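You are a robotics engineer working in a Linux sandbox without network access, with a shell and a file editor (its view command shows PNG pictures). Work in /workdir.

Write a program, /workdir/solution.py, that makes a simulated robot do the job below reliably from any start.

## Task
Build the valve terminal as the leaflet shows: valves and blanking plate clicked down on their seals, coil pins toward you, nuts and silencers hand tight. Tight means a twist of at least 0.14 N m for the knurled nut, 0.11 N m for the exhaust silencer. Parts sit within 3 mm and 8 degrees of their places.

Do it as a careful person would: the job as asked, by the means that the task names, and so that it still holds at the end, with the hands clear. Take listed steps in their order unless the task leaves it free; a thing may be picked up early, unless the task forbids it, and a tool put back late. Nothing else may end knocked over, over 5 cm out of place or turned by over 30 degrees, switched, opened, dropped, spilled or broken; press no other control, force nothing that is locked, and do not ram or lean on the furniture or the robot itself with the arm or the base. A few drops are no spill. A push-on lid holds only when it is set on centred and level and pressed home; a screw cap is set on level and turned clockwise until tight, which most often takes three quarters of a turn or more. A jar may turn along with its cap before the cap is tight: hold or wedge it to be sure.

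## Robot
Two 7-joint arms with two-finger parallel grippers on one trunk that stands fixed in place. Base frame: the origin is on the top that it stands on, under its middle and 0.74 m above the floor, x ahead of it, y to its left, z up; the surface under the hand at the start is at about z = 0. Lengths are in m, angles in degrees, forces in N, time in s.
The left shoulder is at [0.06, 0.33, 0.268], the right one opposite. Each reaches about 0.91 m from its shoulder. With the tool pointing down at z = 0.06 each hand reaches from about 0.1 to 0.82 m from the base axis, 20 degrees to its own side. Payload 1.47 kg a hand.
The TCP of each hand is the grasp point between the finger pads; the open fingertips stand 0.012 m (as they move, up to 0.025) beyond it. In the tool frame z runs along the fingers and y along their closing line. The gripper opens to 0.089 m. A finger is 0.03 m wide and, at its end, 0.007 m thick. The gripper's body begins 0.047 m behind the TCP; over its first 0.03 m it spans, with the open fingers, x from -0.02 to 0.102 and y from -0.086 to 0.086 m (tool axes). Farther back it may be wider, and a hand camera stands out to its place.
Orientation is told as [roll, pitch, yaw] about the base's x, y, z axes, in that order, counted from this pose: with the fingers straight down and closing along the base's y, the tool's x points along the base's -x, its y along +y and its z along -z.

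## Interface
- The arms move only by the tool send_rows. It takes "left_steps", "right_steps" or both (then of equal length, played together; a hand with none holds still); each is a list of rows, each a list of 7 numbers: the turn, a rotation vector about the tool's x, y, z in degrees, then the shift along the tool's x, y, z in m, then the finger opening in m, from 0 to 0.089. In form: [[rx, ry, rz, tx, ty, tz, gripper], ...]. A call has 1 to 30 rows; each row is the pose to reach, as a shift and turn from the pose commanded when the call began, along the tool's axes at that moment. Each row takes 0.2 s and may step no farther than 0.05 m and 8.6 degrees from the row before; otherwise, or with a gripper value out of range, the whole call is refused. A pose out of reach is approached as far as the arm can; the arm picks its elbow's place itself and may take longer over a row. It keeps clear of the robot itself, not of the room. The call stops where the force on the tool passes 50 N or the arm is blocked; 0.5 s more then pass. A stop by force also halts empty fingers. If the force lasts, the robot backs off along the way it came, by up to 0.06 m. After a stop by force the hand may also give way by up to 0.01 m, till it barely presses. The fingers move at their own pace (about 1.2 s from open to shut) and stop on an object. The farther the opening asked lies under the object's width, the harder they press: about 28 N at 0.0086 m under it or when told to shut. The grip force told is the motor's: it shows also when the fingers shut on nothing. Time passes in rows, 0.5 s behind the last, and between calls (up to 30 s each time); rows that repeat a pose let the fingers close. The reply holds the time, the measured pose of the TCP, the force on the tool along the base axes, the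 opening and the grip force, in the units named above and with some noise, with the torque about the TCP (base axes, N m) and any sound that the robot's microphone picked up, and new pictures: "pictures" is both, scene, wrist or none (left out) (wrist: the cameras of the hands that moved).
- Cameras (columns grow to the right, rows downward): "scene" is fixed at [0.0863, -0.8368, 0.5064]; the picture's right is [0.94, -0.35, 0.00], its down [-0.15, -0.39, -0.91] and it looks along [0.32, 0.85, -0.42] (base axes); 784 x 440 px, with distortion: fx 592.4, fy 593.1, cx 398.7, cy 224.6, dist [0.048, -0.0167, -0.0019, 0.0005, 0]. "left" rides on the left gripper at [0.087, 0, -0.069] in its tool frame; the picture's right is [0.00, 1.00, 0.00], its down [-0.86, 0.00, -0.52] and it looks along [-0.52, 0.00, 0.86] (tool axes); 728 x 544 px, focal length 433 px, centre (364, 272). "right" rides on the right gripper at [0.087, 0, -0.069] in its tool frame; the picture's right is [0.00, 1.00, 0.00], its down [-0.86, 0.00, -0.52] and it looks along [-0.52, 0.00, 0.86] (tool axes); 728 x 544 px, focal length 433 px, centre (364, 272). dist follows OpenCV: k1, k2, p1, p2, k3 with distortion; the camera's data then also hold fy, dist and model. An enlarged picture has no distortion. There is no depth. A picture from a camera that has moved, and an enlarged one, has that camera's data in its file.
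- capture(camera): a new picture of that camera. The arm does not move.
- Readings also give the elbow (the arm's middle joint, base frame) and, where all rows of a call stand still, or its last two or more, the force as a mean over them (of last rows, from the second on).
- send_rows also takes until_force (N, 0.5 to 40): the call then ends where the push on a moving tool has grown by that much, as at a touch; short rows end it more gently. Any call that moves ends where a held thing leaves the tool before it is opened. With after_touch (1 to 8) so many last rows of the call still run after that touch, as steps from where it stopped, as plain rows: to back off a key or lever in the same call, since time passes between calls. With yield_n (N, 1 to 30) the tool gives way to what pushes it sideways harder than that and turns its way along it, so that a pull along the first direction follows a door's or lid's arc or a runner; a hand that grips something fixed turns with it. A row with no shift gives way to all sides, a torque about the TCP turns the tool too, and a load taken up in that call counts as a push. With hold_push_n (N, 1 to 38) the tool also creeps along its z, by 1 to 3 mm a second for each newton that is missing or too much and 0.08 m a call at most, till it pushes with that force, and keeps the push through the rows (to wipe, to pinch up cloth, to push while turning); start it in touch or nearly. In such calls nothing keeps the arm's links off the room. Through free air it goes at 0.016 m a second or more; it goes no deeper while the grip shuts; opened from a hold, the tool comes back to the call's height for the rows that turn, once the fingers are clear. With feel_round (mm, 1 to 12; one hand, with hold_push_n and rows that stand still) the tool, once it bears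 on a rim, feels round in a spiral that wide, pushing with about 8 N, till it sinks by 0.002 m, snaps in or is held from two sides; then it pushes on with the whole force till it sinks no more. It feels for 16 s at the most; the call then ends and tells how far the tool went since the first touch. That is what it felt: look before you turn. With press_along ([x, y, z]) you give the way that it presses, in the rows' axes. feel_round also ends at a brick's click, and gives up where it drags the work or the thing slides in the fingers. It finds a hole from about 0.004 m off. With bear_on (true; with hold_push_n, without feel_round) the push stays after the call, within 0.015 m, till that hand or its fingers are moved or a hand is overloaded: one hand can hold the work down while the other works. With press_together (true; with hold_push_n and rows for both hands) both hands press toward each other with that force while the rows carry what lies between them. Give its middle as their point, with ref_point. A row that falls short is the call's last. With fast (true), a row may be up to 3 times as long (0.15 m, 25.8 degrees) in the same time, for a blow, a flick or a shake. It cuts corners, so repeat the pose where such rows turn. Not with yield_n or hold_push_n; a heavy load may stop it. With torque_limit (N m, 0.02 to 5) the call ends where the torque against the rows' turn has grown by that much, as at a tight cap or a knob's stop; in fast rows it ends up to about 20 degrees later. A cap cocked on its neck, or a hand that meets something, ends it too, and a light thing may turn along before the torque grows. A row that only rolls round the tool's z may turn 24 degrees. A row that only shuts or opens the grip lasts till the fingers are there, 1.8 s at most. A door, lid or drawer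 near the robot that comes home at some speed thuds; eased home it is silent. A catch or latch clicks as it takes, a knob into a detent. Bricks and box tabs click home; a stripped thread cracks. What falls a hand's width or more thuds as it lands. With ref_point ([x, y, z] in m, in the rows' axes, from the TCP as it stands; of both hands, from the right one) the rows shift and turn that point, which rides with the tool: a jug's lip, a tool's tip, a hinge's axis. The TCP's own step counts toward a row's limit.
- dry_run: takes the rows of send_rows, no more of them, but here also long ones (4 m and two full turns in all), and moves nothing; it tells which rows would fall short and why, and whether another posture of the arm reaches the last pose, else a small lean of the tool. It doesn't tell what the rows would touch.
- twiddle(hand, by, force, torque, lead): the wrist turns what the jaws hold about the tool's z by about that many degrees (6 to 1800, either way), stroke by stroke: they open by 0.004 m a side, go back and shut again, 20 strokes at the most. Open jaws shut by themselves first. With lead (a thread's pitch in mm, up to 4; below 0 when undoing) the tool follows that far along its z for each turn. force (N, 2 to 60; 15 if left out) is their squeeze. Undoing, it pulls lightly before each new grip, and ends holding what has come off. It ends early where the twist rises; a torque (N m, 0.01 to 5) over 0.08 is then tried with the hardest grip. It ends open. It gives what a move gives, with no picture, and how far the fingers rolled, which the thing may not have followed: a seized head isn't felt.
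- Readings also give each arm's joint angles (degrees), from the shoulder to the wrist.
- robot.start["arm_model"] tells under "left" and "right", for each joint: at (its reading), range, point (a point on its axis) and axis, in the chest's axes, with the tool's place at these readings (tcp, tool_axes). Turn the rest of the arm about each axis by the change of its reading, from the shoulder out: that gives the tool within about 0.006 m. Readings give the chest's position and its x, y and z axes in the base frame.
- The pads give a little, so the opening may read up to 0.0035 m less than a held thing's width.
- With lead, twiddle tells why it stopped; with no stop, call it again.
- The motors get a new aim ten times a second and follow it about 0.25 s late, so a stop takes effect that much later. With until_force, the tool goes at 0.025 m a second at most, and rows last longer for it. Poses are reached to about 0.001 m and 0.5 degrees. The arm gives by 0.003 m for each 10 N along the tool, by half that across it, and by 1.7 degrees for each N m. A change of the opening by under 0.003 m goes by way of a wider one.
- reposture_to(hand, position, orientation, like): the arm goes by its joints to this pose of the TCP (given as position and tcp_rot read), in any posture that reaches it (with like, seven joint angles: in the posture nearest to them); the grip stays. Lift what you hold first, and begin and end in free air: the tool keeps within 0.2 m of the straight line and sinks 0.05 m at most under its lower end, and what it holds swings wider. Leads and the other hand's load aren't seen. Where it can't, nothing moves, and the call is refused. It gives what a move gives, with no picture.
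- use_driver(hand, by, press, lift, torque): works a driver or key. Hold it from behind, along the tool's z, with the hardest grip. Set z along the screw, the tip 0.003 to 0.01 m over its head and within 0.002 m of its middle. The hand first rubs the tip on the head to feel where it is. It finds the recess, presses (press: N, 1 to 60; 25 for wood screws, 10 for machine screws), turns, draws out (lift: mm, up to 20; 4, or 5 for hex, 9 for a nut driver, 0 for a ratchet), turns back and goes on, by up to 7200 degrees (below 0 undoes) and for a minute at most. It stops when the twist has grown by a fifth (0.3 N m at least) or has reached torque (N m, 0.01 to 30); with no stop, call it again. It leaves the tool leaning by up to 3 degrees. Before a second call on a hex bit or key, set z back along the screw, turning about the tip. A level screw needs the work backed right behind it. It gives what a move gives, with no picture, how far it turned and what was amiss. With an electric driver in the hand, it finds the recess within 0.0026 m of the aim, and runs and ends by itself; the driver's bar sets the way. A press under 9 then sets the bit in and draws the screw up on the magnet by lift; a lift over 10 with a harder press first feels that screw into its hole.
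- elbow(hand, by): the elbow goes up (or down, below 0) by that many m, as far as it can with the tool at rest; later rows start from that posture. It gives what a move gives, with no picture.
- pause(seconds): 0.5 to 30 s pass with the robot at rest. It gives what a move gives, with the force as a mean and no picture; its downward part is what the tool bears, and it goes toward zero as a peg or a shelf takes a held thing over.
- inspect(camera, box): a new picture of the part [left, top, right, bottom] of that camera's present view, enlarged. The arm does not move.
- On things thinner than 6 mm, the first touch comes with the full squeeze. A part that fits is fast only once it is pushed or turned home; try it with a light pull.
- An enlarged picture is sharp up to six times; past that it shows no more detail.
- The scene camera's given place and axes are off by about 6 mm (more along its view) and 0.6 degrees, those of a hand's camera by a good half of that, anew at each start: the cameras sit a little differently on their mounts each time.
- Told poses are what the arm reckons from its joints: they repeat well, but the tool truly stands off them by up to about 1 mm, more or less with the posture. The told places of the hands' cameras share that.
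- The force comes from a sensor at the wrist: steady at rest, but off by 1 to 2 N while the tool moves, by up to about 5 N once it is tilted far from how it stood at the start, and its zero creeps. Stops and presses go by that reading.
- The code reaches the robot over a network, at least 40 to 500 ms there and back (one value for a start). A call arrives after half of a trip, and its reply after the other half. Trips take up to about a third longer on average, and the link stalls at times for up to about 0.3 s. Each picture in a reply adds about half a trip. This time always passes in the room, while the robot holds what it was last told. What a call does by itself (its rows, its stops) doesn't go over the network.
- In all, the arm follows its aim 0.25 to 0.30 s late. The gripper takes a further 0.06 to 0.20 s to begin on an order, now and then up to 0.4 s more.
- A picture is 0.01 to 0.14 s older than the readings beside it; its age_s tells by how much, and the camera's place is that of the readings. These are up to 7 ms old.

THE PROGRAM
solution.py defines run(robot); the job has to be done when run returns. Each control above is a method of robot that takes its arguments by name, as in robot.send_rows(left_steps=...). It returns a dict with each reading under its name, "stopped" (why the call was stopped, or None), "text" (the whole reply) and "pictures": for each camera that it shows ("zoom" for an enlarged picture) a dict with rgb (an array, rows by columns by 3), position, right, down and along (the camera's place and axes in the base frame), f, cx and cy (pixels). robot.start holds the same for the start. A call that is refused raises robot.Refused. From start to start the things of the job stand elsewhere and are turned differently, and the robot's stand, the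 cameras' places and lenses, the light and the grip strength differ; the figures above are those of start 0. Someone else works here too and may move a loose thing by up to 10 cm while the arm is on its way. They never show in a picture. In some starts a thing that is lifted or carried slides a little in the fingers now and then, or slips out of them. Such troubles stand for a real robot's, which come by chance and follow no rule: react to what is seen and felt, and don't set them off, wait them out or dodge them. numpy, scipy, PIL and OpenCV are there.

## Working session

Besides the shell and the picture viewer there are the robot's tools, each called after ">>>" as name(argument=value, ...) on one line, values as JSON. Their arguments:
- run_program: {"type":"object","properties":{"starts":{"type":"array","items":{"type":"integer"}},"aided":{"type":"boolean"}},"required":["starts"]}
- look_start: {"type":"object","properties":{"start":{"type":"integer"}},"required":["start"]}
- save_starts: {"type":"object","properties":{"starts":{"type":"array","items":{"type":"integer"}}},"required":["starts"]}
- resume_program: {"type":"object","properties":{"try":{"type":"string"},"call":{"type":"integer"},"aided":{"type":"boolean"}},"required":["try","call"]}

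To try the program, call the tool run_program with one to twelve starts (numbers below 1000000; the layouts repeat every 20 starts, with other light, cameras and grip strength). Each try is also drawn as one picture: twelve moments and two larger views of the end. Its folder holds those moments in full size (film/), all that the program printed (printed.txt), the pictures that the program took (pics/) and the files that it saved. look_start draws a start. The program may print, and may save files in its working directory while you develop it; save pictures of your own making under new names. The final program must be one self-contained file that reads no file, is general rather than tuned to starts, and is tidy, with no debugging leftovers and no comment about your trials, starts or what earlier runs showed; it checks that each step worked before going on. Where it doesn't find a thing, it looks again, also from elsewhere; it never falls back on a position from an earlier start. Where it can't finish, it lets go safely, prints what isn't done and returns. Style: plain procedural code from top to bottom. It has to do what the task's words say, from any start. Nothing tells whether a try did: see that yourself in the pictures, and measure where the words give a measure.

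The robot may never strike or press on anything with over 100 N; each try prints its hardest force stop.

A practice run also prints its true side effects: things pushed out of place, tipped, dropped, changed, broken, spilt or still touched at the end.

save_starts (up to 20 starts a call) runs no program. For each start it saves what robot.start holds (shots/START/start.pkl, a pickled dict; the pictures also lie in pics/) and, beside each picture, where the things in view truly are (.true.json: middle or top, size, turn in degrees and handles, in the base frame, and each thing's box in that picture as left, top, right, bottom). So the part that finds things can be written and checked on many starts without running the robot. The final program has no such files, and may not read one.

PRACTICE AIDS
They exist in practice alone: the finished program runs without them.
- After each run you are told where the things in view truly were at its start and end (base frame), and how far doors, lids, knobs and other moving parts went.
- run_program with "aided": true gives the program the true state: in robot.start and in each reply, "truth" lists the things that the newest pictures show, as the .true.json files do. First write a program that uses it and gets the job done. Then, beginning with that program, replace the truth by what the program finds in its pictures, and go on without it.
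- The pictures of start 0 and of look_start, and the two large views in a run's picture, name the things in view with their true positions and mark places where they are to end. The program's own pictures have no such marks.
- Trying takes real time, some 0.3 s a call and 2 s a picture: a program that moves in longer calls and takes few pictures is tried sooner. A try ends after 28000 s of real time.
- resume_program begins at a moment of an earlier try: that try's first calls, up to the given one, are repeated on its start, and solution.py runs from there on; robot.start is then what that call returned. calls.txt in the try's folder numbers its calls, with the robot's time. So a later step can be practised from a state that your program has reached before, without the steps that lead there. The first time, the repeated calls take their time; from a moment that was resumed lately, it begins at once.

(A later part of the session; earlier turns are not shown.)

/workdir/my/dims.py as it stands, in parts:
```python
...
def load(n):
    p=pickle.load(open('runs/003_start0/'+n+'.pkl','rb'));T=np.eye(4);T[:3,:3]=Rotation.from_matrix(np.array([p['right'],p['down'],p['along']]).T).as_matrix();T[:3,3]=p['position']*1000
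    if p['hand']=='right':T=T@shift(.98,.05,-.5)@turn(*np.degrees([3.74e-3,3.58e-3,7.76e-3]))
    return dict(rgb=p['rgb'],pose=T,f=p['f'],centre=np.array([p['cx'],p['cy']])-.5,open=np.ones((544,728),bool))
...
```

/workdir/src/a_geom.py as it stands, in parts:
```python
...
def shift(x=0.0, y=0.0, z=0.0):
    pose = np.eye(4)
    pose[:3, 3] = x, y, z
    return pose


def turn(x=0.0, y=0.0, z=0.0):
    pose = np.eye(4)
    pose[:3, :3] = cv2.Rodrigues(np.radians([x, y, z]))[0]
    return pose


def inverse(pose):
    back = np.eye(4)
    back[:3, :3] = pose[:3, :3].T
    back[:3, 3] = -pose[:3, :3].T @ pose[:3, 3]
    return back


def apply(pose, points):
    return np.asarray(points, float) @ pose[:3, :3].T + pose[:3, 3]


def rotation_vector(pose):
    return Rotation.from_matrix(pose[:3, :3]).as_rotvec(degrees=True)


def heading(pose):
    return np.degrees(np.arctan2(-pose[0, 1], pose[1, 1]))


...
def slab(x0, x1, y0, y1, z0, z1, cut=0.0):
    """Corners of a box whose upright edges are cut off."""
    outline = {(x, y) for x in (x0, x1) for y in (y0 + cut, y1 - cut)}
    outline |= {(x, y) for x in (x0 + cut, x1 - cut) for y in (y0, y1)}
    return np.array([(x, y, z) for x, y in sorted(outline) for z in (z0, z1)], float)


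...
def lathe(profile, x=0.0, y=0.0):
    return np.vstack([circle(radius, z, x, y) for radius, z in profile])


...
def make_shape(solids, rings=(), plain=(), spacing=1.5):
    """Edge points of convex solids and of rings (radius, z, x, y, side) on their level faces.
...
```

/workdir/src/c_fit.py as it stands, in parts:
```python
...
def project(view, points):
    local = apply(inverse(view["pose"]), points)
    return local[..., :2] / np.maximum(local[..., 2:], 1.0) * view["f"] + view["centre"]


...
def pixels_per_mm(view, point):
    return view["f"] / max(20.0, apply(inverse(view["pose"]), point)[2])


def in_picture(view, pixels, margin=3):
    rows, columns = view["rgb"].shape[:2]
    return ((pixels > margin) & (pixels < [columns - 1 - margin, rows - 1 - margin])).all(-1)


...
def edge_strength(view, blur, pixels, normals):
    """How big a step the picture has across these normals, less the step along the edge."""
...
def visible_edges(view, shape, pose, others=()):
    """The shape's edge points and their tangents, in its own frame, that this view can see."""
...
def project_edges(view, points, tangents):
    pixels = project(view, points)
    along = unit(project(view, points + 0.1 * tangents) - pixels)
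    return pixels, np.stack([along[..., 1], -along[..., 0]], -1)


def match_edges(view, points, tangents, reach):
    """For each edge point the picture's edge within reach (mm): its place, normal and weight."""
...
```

View /workdir/my/t.png

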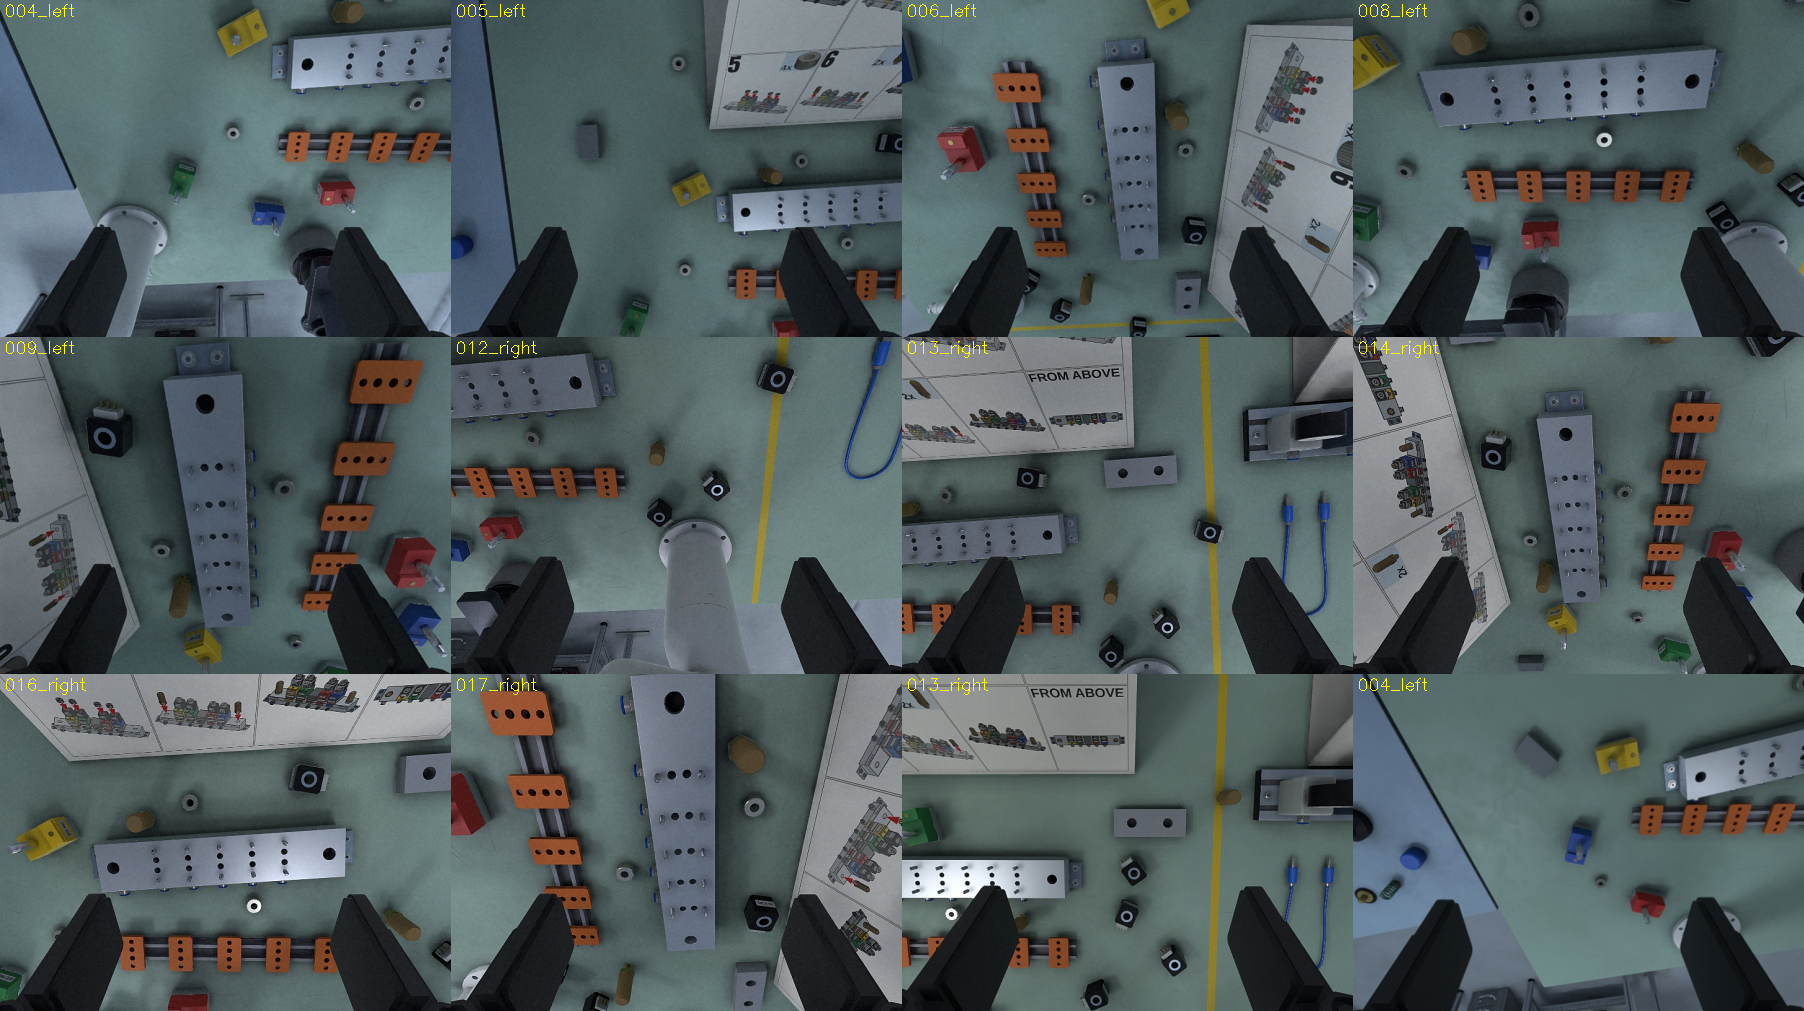

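```bash
cd /workdir; cat > src/b_models.py <<'E'
PITCH = 36.0
DECK = 30.0
PORTS = [(3.4, x, k * PITCH) for k in range(-2, 3) for x in (-6, 6)] + [(6.9, 0, y) for y in (-122, 122)]
PINS = [(x, k * PITCH) for k in range(-2, 3) for x in (-17, 17)]
PIN_HOLES = [(3, 0, x, 0, -1) for x in (-17, 17)]

SHAPES = {
    "seal": make_shape(
        [slab(-24, 24, -15, 15, 0, 4.3, 2)],
        [(radius, z, x, 0, side) for radius, x in ((3, -17), (3.4, -6), (3.4, 6), (3, 17))
         for z, side in ((4.3, 1), (0, -1))]),
    "blank": make_shape(
        [slab(-25, 25, -15, 15, 0, 9.8, 0.6), slab(-24.9, 24.9, -14.9, 14.9, 9.8, 17.6, 0.6)], PIN_HOLES),
    "valve": make_shape(
        [slab(-25, 25, -15, 15, 0, 10, 0.6), slab(-24.9, 24.9, -14.9, 14.9, 10, 29.7, 0.6),
         np.vstack([slab(-24.7, -6.7, -14.5, 14.5, 29.7, 32), slab(-24.7, -8.7, -14.5, 14.5, 34, 34)]),
         lathe([(5, 29.7), (5, 56), (4, 57)], 9), lathe([(4, 57), (4, 64.5), (3, 66)], 9)],
        [(2.9, 34.7, -17, 0, 1)]),
    "coil": make_shape(
        [slab(-14.9, 14.9, -13.9, 13.9, 0, 26.2, 2.4), slab(-21, -14.9, -9, 9, 7.5, 23)],
        [(8.5, 26.7, 0, 0, 1), (5.4, 26.7, 0, 0, 1), (5.4, 0, 0, 0, -1)],
        plain=[slab(-26, -21, -5.5, 5.5, 12, 18)]),
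    "nut": make_shape(
        [lathe([(9.3, 0.3), (9.3, 10), (8.4, 11)])], [(8.5, 11, 0, 0, 1), (4.4, 11, 0, 0, 1), (4.4, 0, 0, 0, -1)]),
    "silencer": make_shape(
        [lathe([(9.8, 14), (9.8, 49), (8, 52)]), lathe([(5, 0), (6.3, 1.5), (6.3, 8)])],
        plain=[lathe([(11, 8), (11, 14)])]),
    "manifold": make_shape(
        [slab(-28, 28, -140, 140, 0, DECK)], [(radius, DECK, x, y, 1) for radius, x, y in PORTS],
        plain=[lathe([(2.6, DECK), (2.6, 39), (1, 42)], x, y)[::4] for x, y in PINS], spacing=6),
}


E
cat >> src/c_fit.py <<'E'
def moved(pose, pivot, change):
    """The pose after a shift and a turn, told in the pivot's frame."""
    return pivot @ shift(*change[:3]) @ turn(*change[3:]) @ inverse(pivot) @ pose


def refine(views, shape, pose, freedom, reaches=(2.5, 1.5, 0.8), others=(), axes=None):
    """Pull the shape onto the edges in the views. Gives the pose and the share of edges that fit.

    freedom tells how far it may be off: three shifts and three turns, along the axes given.
    """
    pivot = np.eye(4) if axes is None else axes.copy()
    pivot[:3, 3] = apply(pose, shape["corners"].mean(0))
    change, share = np.zeros(6), 0.0
    for reach in reaches:
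        now = moved(pose, pivot, change * freedom)
        matches = []
        for view in views:
            points, tangents = visible_edges(view, shape, now, others)
            if len(points) >= 15:
                found = match_edges(view, apply(now, points), tangents @ now[:3, :3].T, reach)
                matches.append((view, points, *found))
        if not matches:
            return pose, 0.0
        weights = np.concatenate([match[4] for match in matches])
        grain = np.concatenate([np.linalg.norm(match[3], axis=1) for match in matches])

        def gaps(trial):
            at = moved(pose, pivot, trial * freedom)
            return np.concatenate([((project(view, apply(at, points)) - places) * normals).sum(1)
                                   for view, points, places, normals, _ in matches])

        for _ in range(3):
            gap = gaps(change)
            slopes = np.stack([(gaps(change + 0.01 * step) - gap) / 0.01 for step in np.eye(6)], 1)
            trust = 3 * weights / (1 + (gap / np.maximum(0.3 * reach, 0.5 * grain)) ** 2)
            change -= np.linalg.solve(slopes.T * trust @ slopes + np.eye(6), slopes.T * trust @ gap + change)
        share = np.mean((weights > 0) & (np.abs(gaps(change)) < np.maximum(0.6, grain)))
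    return moved(pose, pivot, change * freedom), share


def sweep(view, shape, pose, offsets, blur, others=()):
    """The best of these shifts of the pose, with its score, on edges blurred by so many mm."""
    points, tangents = visible_edges(view, shape, pose, others)
    if len(points) < 15:
        return 0.0, pose
    thin = slice(None, None, len(points) // 150 + 1)
    pixels, normals = project_edges(view, apply(pose, points[thin]) + offsets[:, None], tangents[thin] @ pose[:3, :3].T)
    strength = edge_strength(view, blur * pixels_per_mm(view, pose[:3, 3]), pixels, normals)
    scores = (strength / (strength + 0.12)).mean(1)
    return scores.max(), shift(*offsets[scores.argmax()]) @ pose


def lattice(reach, step, first=(1, 0, 0), second=(0, 1, 0)):
    steps = np.arange(-reach, reach + step / 2, step)
    return np.array(list(itertools.product(steps, steps))) @ np.array([first, second], float)


def from_above(view, image, z, corner, size, step):
    """The image laid out on the level plane at height z: rows run along x, columns along y."""
    xs, ys = np.meshgrid(*(corner[i] + np.arange(0, size[i], step) for i in (0, 1)), indexing="ij")
    pixels = project(view, np.stack([xs, ys, np.full_like(xs, z)], -1))
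    return cv2.remap(image, pixels.astype(np.float32), None, cv2.INTER_LINEAR)


E
cat > src/d_scene.py <<'E'
# ---------------------------------------------------------------- finding things in a picture

ON_BENCH = np.array([10, 10, 0, 0, 0, 20.0])


def find_manifold(view):
    """The manifold's pose from the pattern of its dark ports, or None."""
    grey = cv2.GaussianBlur(view["rgb"].mean(2, dtype=np.float32), (0, 0), 0.8) + 5
    dark = 1 - grey / cv2.morphologyEx(grey, cv2.MORPH_CLOSE, np.ones((31, 31), np.uint8))
    corner = np.array([150.0, -450.0])
    plan = from_above(view, (dark * view["open"]).astype(np.float32), DECK, corner, (500, 1000), 1.0)
    spots = np.clip(cv2.GaussianBlur(plan, (0, 0), 2) - cv2.GaussianBlur(plan, (0, 0), 9), -0.1, 0.25)
    padded = np.pad(spots, 130)
    guesses = []
    for angle in np.arange(-30, 30.1, 1.5):
        ports = np.round(apply(turn(z=angle), [(x, y, 0) for _, x, y in PORTS])).astype(int) + 130
        votes = sum(padded[x:x + plan.shape[0], y:y + plan.shape[1]] for x, y, _ in ports)
        guesses.append((votes.max(), angle, corner + np.unravel_index(votes.argmax(), votes.shape)))
    votes, angle, place = max(guesses, key=lambda guess: guess[0])
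    pose = shift(*place) @ turn(z=angle)
    pose, share = refine([view], SHAPES["manifold"], pose, np.array([10, 10, 5, 1, 1, 5.0]), (3, 2, 1.5))
    return shift(*pose[:2, 3]) @ turn(z=heading(pose)) if votes > 2.0 and share > 0.6 else None


def fit_mount(views, manifold):
    """How the camera truly sits, against its told place, and the manifold's pose, from several views."""
    ports = np.array([(x, y, DECK) for _, x, y in PORTS] + [(x, y, DECK) for x in (-28, 28) for y in (-90, 0, 90)])
    seen = []
    for view in views:
        _, pose = sweep(view, SHAPES["manifold"], manifold, lattice(15, 1), 1.0)
        pose, share = refine([view], SHAPES["manifold"], pose, np.array([10, 10, 5, 1, 1, 5.0]), (3, 2, 1, 0.8))
        pixels = project(view, apply(pose, ports))
        if share > 0.55:
            seen.append((view, ports[in_picture(view, pixels)], pixels[in_picture(view, pixels)]))
    if len(seen) < 3:
        return None

    def unpack(x):
        return shift(*x[:3]) @ turn(*x[3:6]), manifold @ shift(*x[6:8]) @ turn(z=x[8])

    def misses(x):
        mount, pose = unpack(x)
        gaps = [(project(dict(view, pose=view["told"] @ mount), apply(pose, points)) - pixels).ravel()
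                for view, points, pixels in seen]
        return np.concatenate(gaps + [x[:3] / 10, x[3:6]])

    return unpack(least_squares(misses, np.zeros(9), loss="soft_l1", f_scale=0.5).x)


E
cat > my/off.py <<'E'
import glob,json,pickle,time,sys,os
for f in sorted(glob.glob('/workdir/src/[a-z]_*.py')): exec(compile(open(f).read(),f,'exec'))
np.set_printoptions(precision=2,suppress=True,linewidth=170)
FM=np.ones((544,728),np.uint8)
for s in(0,1):
    P=np.array([(0,500),(40,490),(135,340),(190,340),(215,430),(170,544),(0,544)]);P[:,0]=728-P[:,0] if s else P[:,0];cv2.fillPoly(FM,[P],0)
def loadv(f):
    p=json.load(open(f[:-4]+'.json'));T=np.eye(4);T[:3,:3]=Rotation.from_matrix(np.array([p['right'],p['down'],p['along']]).T).as_matrix();T[:3,3]=np.array(p['position'])*1000
    return dict(rgb=cv2.imread(f)[:,:,::-1].copy(),pose=T,told=T,f=p['f'],centre=np.array([p['cx'],p['cy']])-.5,open=FM>0,name=f,hand='left' if 'left' in f else 'right')
def draw(im,v,shape,pose,col=(0,0,255),others=()):
    for u in project(v,apply(pose,visible_edges(v,shape,pose,others)[0])): im[int(round(u[1])),int(round(u[0]))]=col
STARTS=[1,2,3,5,6,9,10,12,13,15,17,19]
def survey_views(s): return [loadv(f) for f in sorted(glob.glob(f'/workdir/runs/007_start{s}/pics/*.png'))[3:]]
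E
cat > my/t1.py <<'E'
exec(open('my/off.py').read())
out=[];cal={}
for s in STARTS:
    V=survey_views(s);t=time.time();F=[find_manifold(v) for v in V];t=time.time()-t
    print(s,' '.join('-' if m is None else '%.0f,%.0f'%tuple(m[:2,3]) for m in F),'%.1fs'%t)
    for W in(V[:5],V[5:]):
        mount,M=fit_mount(W,F[3]);print('    ',mount[:3,3],rotation_vector(mount),M[:2,3],'%.2f'%heading(M));cal[s,W[0]['hand']]=mount,M
        for v in W:v['pose']=v['told']@mount
    im=0
    for v in(V[0],V[5],V[1],V[6]):
        o=from_above(v,v['rgb']*v['open'][...,None],0,M[:2,3]-[420,500],(800,1000),2.0);im=np.where(o.min(2,keepdims=True)>0,o,im)
    out.append(im[::-1,::-1,::-1])
pickle.dump(cal,open('my/cal.pkl','wb'))
cv2.imwrite('my/t.png',np.vstack([np.hstack(out[i:i+4]) for i in(0,4,8)]))
E
python3 my/t1.py
```

```text
1 - 335,73 337,67 337,73 342,74 338,71 341,71 339,72 339,70 341,69 0.9s
     [ 0.08 -2.27 -0.43] [ 0.23  0.42 -0.08] [340.09  70.6 ] 0.02
     [-2.19 -1.92 -3.43] [-0.44  0.2  -0.26] [339.74  70.82] -0.01
2 388,68 387,69 390,68 390,69 390,70 392,71 - 391,67 392,70 390,72 0.9s
     [-1.85 -2.1   1.38] [-0.06  0.32 -0.31] [390.39  69.11] -0.04
     [0.79 1.28 2.48] [-0.02  0.01 -0.05] [390.14  68.96] -0.03
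3 391,18 - 391,18 391,19 390,20 - - 390,21 390,21 388,19 0.8s
     [-0.   1.9  1.1] [0.54 0.08 0.13] [391.62  18.16] -0.08
     [ 0.11 -0.01 -0.22] [-0.1   0.39  0.22] [389.63  19.19] 0.01
5 - 340,68 340,70 341,69 340,69 340,71 341,72 341,72 340,71 340,68 0.8s
     [ 2.9  -0.07  1.6 ] [-0.09 -0.54 -0.06] [339.89  69.21] 0.03
     [ 0.84 -1.56 -4.3 ] [-0.48 -0.07 -0.13] [340.02  70.01] -0.05
6 - - 385,-76 393,-76 394,-84 392,-79 - 391,-81 391,-78 388,-79 0.8s
     [3.23 1.31 3.04] [-0.26  0.14  0.25] [389.31 -80.57] -0.10
     [1.75 1.05 1.2 ] [ 0.02 -0.1  -0.26] [389.94 -79.41] 0.14
9 - 385,124 385,118 384,126 392,126 388,122 385,123 390,123 386,121 389,118 0.8s
     [ 1.67  3.28 -6.94] [0.55 0.47 0.09] [388.36 122.77] 0.18
     [-1.64 -4.02  3.93] [ 0.09  0.47 -0.15] [389.47 120.49] 0.09
10 390,73 392,72 389,71 389,73 391,73 - 389,72 389,74 388,70 391,68 0.8s
     [ 1.82  0.44 -4.81] [-0.06 -0.09  0.52] [390.24  70.94] -0.07
     [-1.36 -1.28 -3.45] [-0.02  0.01 -0.09] [390.21  71.04] -0.01
12 383,222 386,222 386,211 382,223 394,227 391,218 391,219 389,218 390,218 392,219 0.8s
     [ 2.89 -3.89 -9.32] [-0.05  0.12  0.17] [390.09 218.91] -0.04
     [-1.23 -1.5   3.05] [-0.1  -0.04 -0.43] [390.25 218.82] -0.06
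13 393,-83 393,-82 390,-78 393,-81 391,-83 - 394,-79 389,-86 395,-80 389,-74 0.8s
     [ 2.68  3.41 -1.74] [-0.05 -0.47 -0.15] [390.23 -80.9 ] -0.03
     [2.35 3.57 5.2 ] [-0.07 -0.38 -0.09] [389.49 -80.4 ] 0.07
15 337,-81 336,-80 341,-82 337,-79 340,-76 - 340,-81 337,-83 341,-83 341,-78 0.8s
     [-0.56 -3.39  0.85] [ 0.05 -0.02 -0.01] [340.19 -78.98] 0.04
     [0.16 1.39 3.58] [-0.02 -0.35  0.19] [339.57 -80.62] -0.12
17 - - 389,221 391,221 390,218 386,215 - 382,224 385,214 390,213 0.8s
     [ 0.72 -2.15  4.76] [-0.18  0.06  0.56] [389.56 219.78] 0.18
     [-6.6  -4.13  0.77] [-0.32 -0.15  0.06] [389.12 220.61] 0.13
19 392,-83 392,-82 391,-76 393,-82 387,-83 - - 384,-86 393,-85 395,-73 0.8s
     [-2.08  1.23  2.52] [-0.31  0.06 -0.19] [389.3  -80.09] 0.02
     [-6.15  1.12 10.4 ] [-0.1   0.21  0.31] [389.56 -79.63] 0.02
```

View /workdir/my/t.png

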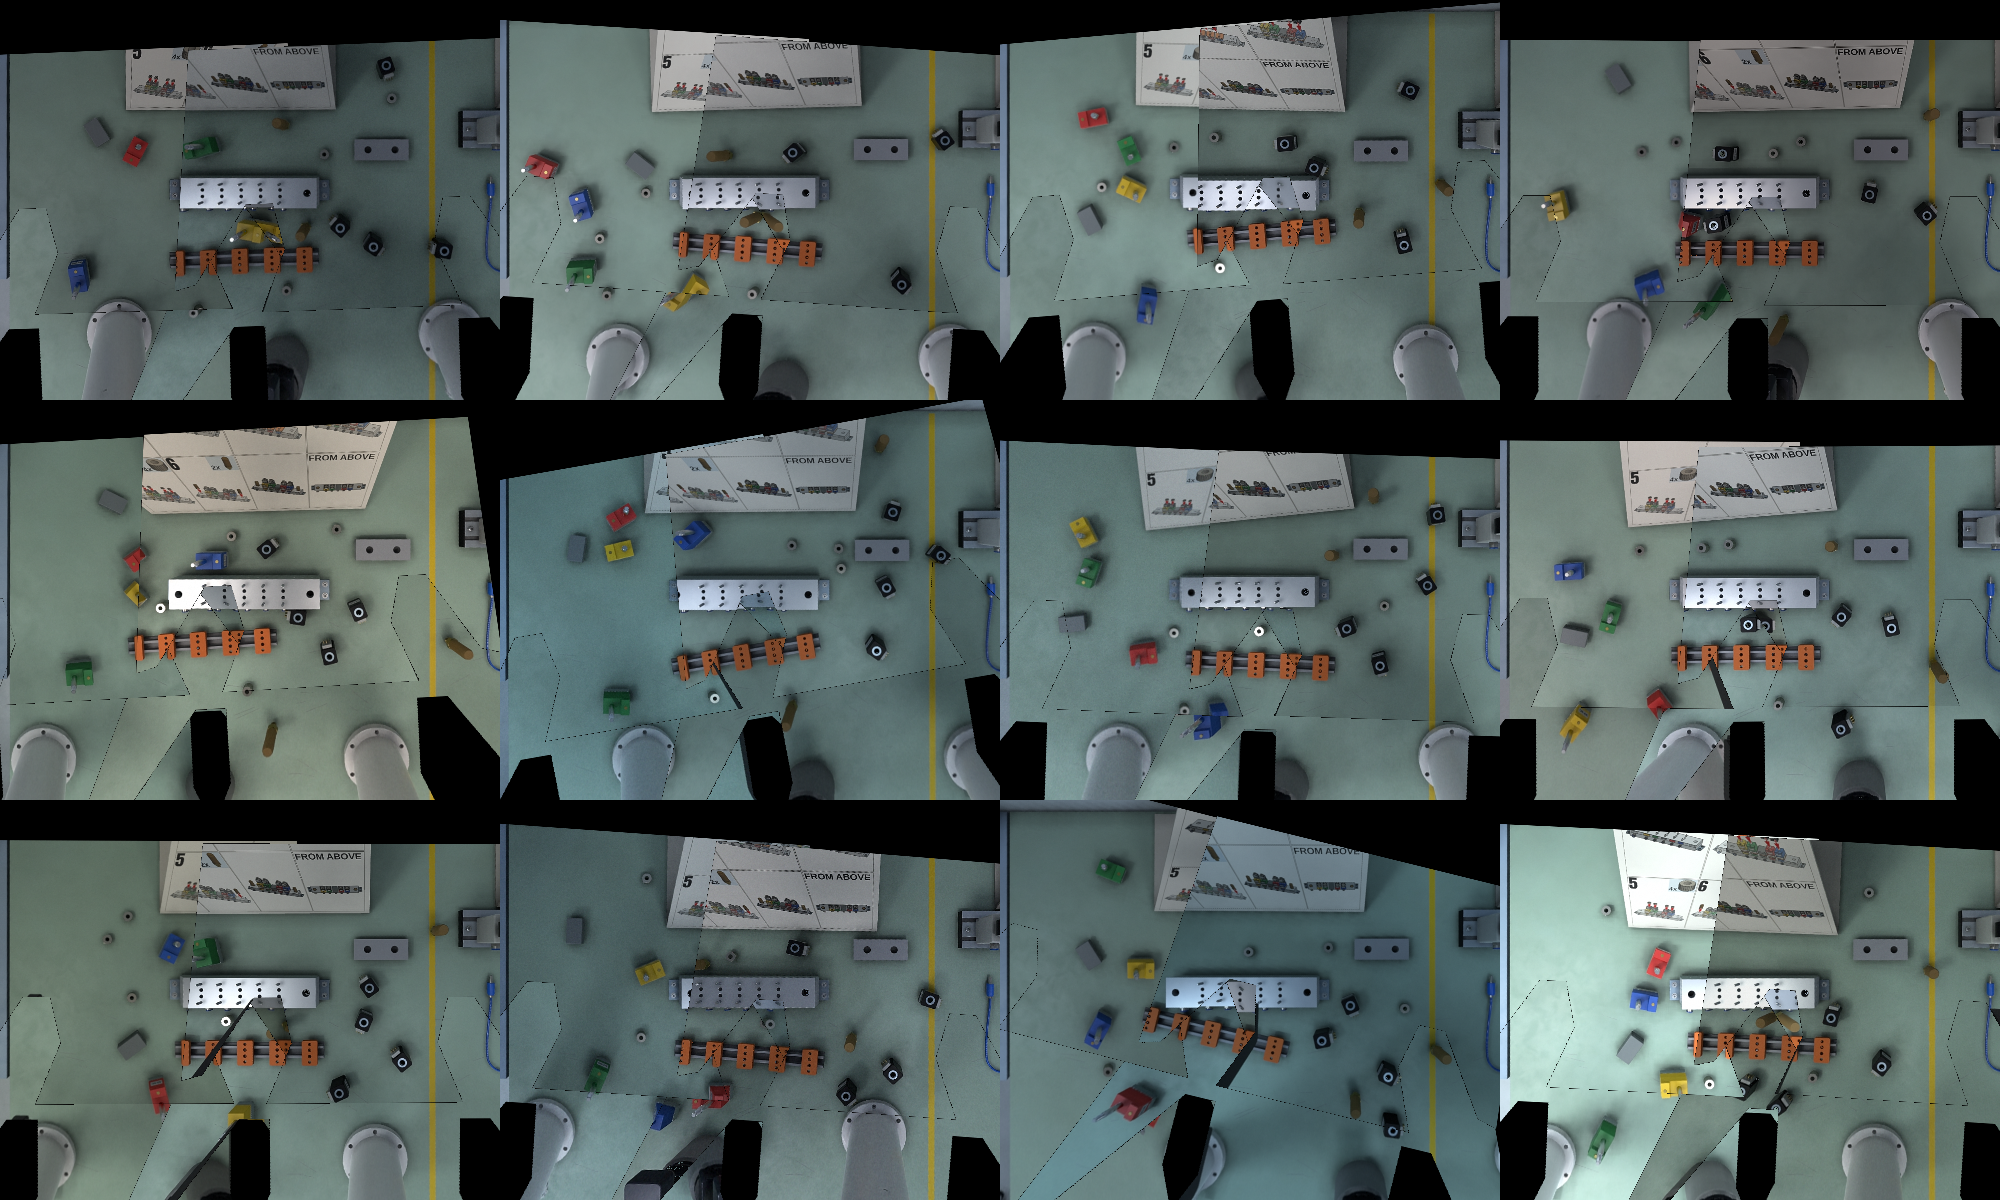

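```bash
cd /workdir && ls && ls src my && cat src/a_geom.py src/b_models.py
```

```text
my
pics
runs
shots
solution.py
src
start0
my:
ba.py
base0.py
cal.pkl
dims.py
e1.py
e2.py
e3.py
e4.py
e5.py
m0.png
m0.py
m1.png
m2.png
m3.png
m4.png
mont.py
off.py
t.png
t1.py
t2.png
tile.py

src:
a_geom.py
b_models.py
c_fit.py
d_scene.py
"""Builds the valve terminal: seals, valves and blanking plate, coils, nuts, silencers.

Lengths are in millimetres and angles in degrees; poses are 4 x 4 matrices in the base frame.
Each part has its origin under the middle of its foot, its z upward and its front toward its -x.
"""
import itertools

import cv2
import numpy as np
from scipy.optimize import least_squares
from scipy.spatial import ConvexHull
from scipy.spatial.transform import Rotation


# ---------------------------------------------------------------- poses

def shift(x=0.0, y=0.0, z=0.0):
    pose = np.eye(4)
    pose[:3, 3] = x, y, z
    return pose


def turn(x=0.0, y=0.0, z=0.0):
    pose = np.eye(4)
    pose[:3, :3] = cv2.Rodrigues(np.radians([x, y, z]))[0]
    return pose


def inverse(pose):
    back = np.eye(4)
    back[:3, :3] = pose[:3, :3].T
    back[:3, 3] = -pose[:3, :3].T @ pose[:3, 3]
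    return back


def apply(pose, points):
    return np.asarray(points, float) @ pose[:3, :3].T + pose[:3, 3]


def rotation_vector(pose):
    return Rotation.from_matrix(pose[:3, :3]).as_rotvec(degrees=True)


def heading(pose):
    return np.degrees(np.arctan2(-pose[0, 1], pose[1, 1]))


def lean(pose):
    return np.degrees(np.arccos(np.clip(pose[2, 2], -1, 1)))


def wrap(angle, period=360.0):
    return (angle + period / 2) % period - period / 2


def unit(vectors):
    return vectors / (np.linalg.norm(vectors, axis=-1, keepdims=True) + 1e-12)


def apart(a, b):
    """Distance between two poses as seen from above."""
    return np.linalg.norm(a[:2, 3] - b[:2, 3])


# ---------------------------------------------------------------- shapes

def slab(x0, x1, y0, y1, z0, z1, cut=0.0):
    """Corners of a box whose upright edges are cut off."""
    outline = {(x, y) for x in (x0, x1) for y in (y0 + cut, y1 - cut)}
    outline |= {(x, y) for x in (x0 + cut, x1 - cut) for y in (y0, y1)}
    return np.array([(x, y, z) for x, y in sorted(outline) for z in (z0, z1)], float)


def circle(radius, z, x=0.0, y=0.0, sides=32):
    angles = np.arange(sides) * 2 * np.pi / sides
    return np.c_[x + radius * np.cos(angles), y + radius * np.sin(angles), np.full(sides, float(z))]


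def lathe(profile, x=0.0, y=0.0):
    return np.vstack([circle(radius, z, x, y) for radius, z in profile])


def planes_of(corners):
    return np.unique(np.round(ConvexHull(corners).equations, 5) + 0.0, axis=0)


def make_shape(solids, rings=(), plain=(), spacing=1.5):
    """Edge points of convex solids and of rings (radius, z, x, y, side) on their level faces.

    Plain solids take up room and hide edges, but their own edges aren't looked for.
    """
    rows = []
    for corners in solids:
        hull = ConvexHull(corners)
        for i, k in itertools.product(range(len(hull.simplices)), range(3)):
            j = hull.neighbors[i, k]
            one, other = hull.equations[i, :3], hull.equations[j, :3]
            if j > i and one @ other < 0.9999:
                a, b = corners[np.delete(hull.simplices[i], k)]
                count = max(1, round(np.linalg.norm(b - a) / spacing))
                for t in (np.arange(count) + 0.5) / count:
                    rows.append([*(a + t * (b - a)), *unit(b - a), *one, *other, one @ other < 0.6])
    for radius, z, x, y, side in rings:
        for p in circle(radius, z, x, y, max(16, round(radius * 6))):
            rows.append([*p, (y - p[1]) / radius, (p[0] - x) / radius, 0, 0, 0, side, 0, 0, side, 1])
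    bodies = list(solids) + list(plain)
    return {"edges": np.array(rows, float), "solids": bodies, "corners": np.vstack(bodies),
            "planes": [planes_of(corners) for corners in bodies]}


PITCH = 36.0
DECK = 30.0
PORTS = [(3.4, x, k * PITCH) for k in range(-2, 3) for x in (-6, 6)] + [(6.9, 0, y) for y in (-122, 122)]
PINS = [(x, k * PITCH) for k in range(-2, 3) for x in (-17, 17)]
PIN_HOLES = [(3, 0, x, 0, -1) for x in (-17, 17)]

SHAPES = {
    "seal": make_shape(
        [slab(-24, 24, -15, 15, 0, 4.3, 2)],
        [(radius, z, x, 0, side) for radius, x in ((3, -17), (3.4, -6), (3.4, 6), (3, 17))
         for z, side in ((4.3, 1), (0, -1))]),
    "blank": make_shape(
        [slab(-25, 25, -15, 15, 0, 9.8, 0.6), slab(-24.9, 24.9, -14.9, 14.9, 9.8, 17.6, 0.6)], PIN_HOLES),
    "valve": make_shape(
        [slab(-25, 25, -15, 15, 0, 10, 0.6), slab(-24.9, 24.9, -14.9, 14.9, 10, 29.7, 0.6),
         np.vstack([slab(-24.7, -6.7, -14.5, 14.5, 29.7, 32), slab(-24.7, -8.7, -14.5, 14.5, 34, 34)]),
         lathe([(5, 29.7), (5, 56), (4, 57)], 9), lathe([(4, 57), (4, 64.5), (3, 66)], 9)],
        [(2.9, 34.7, -17, 0, 1)]),
    "coil": make_shape(
        [slab(-14.9, 14.9, -13.9, 13.9, 0, 26.2, 2.4), slab(-21, -14.9, -9, 9, 7.5, 23)],
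        [(8.5, 26.7, 0, 0, 1), (5.4, 26.7, 0, 0, 1), (5.4, 0, 0, 0, -1)],
        plain=[slab(-26, -21, -5.5, 5.5, 12, 18)]),
    "nut": make_shape(
        [lathe([(9.3, 0.3), (9.3, 10), (8.4, 11)])], [(8.5, 11, 0, 0, 1), (4.4, 11, 0, 0, 1), (4.4, 0, 0, 0, -1)]),
    "silencer": make_shape(
        [lathe([(9.8, 14), (9.8, 49), (8, 52)]), lathe([(5, 0), (6.3, 1.5), (6.3, 8)])],
        plain=[lathe([(11, 8), (11, 14)])]),
    "manifold": make_shape(
        [slab(-28, 28, -140, 140, 0, DECK)], [(radius, DECK, x, y, 1) for radius, x, y in PORTS],
        plain=[lathe([(2.6, DECK), (2.6, 39), (1, 42)], x, y)[::4] for x, y in PINS], spacing=6),
}
```

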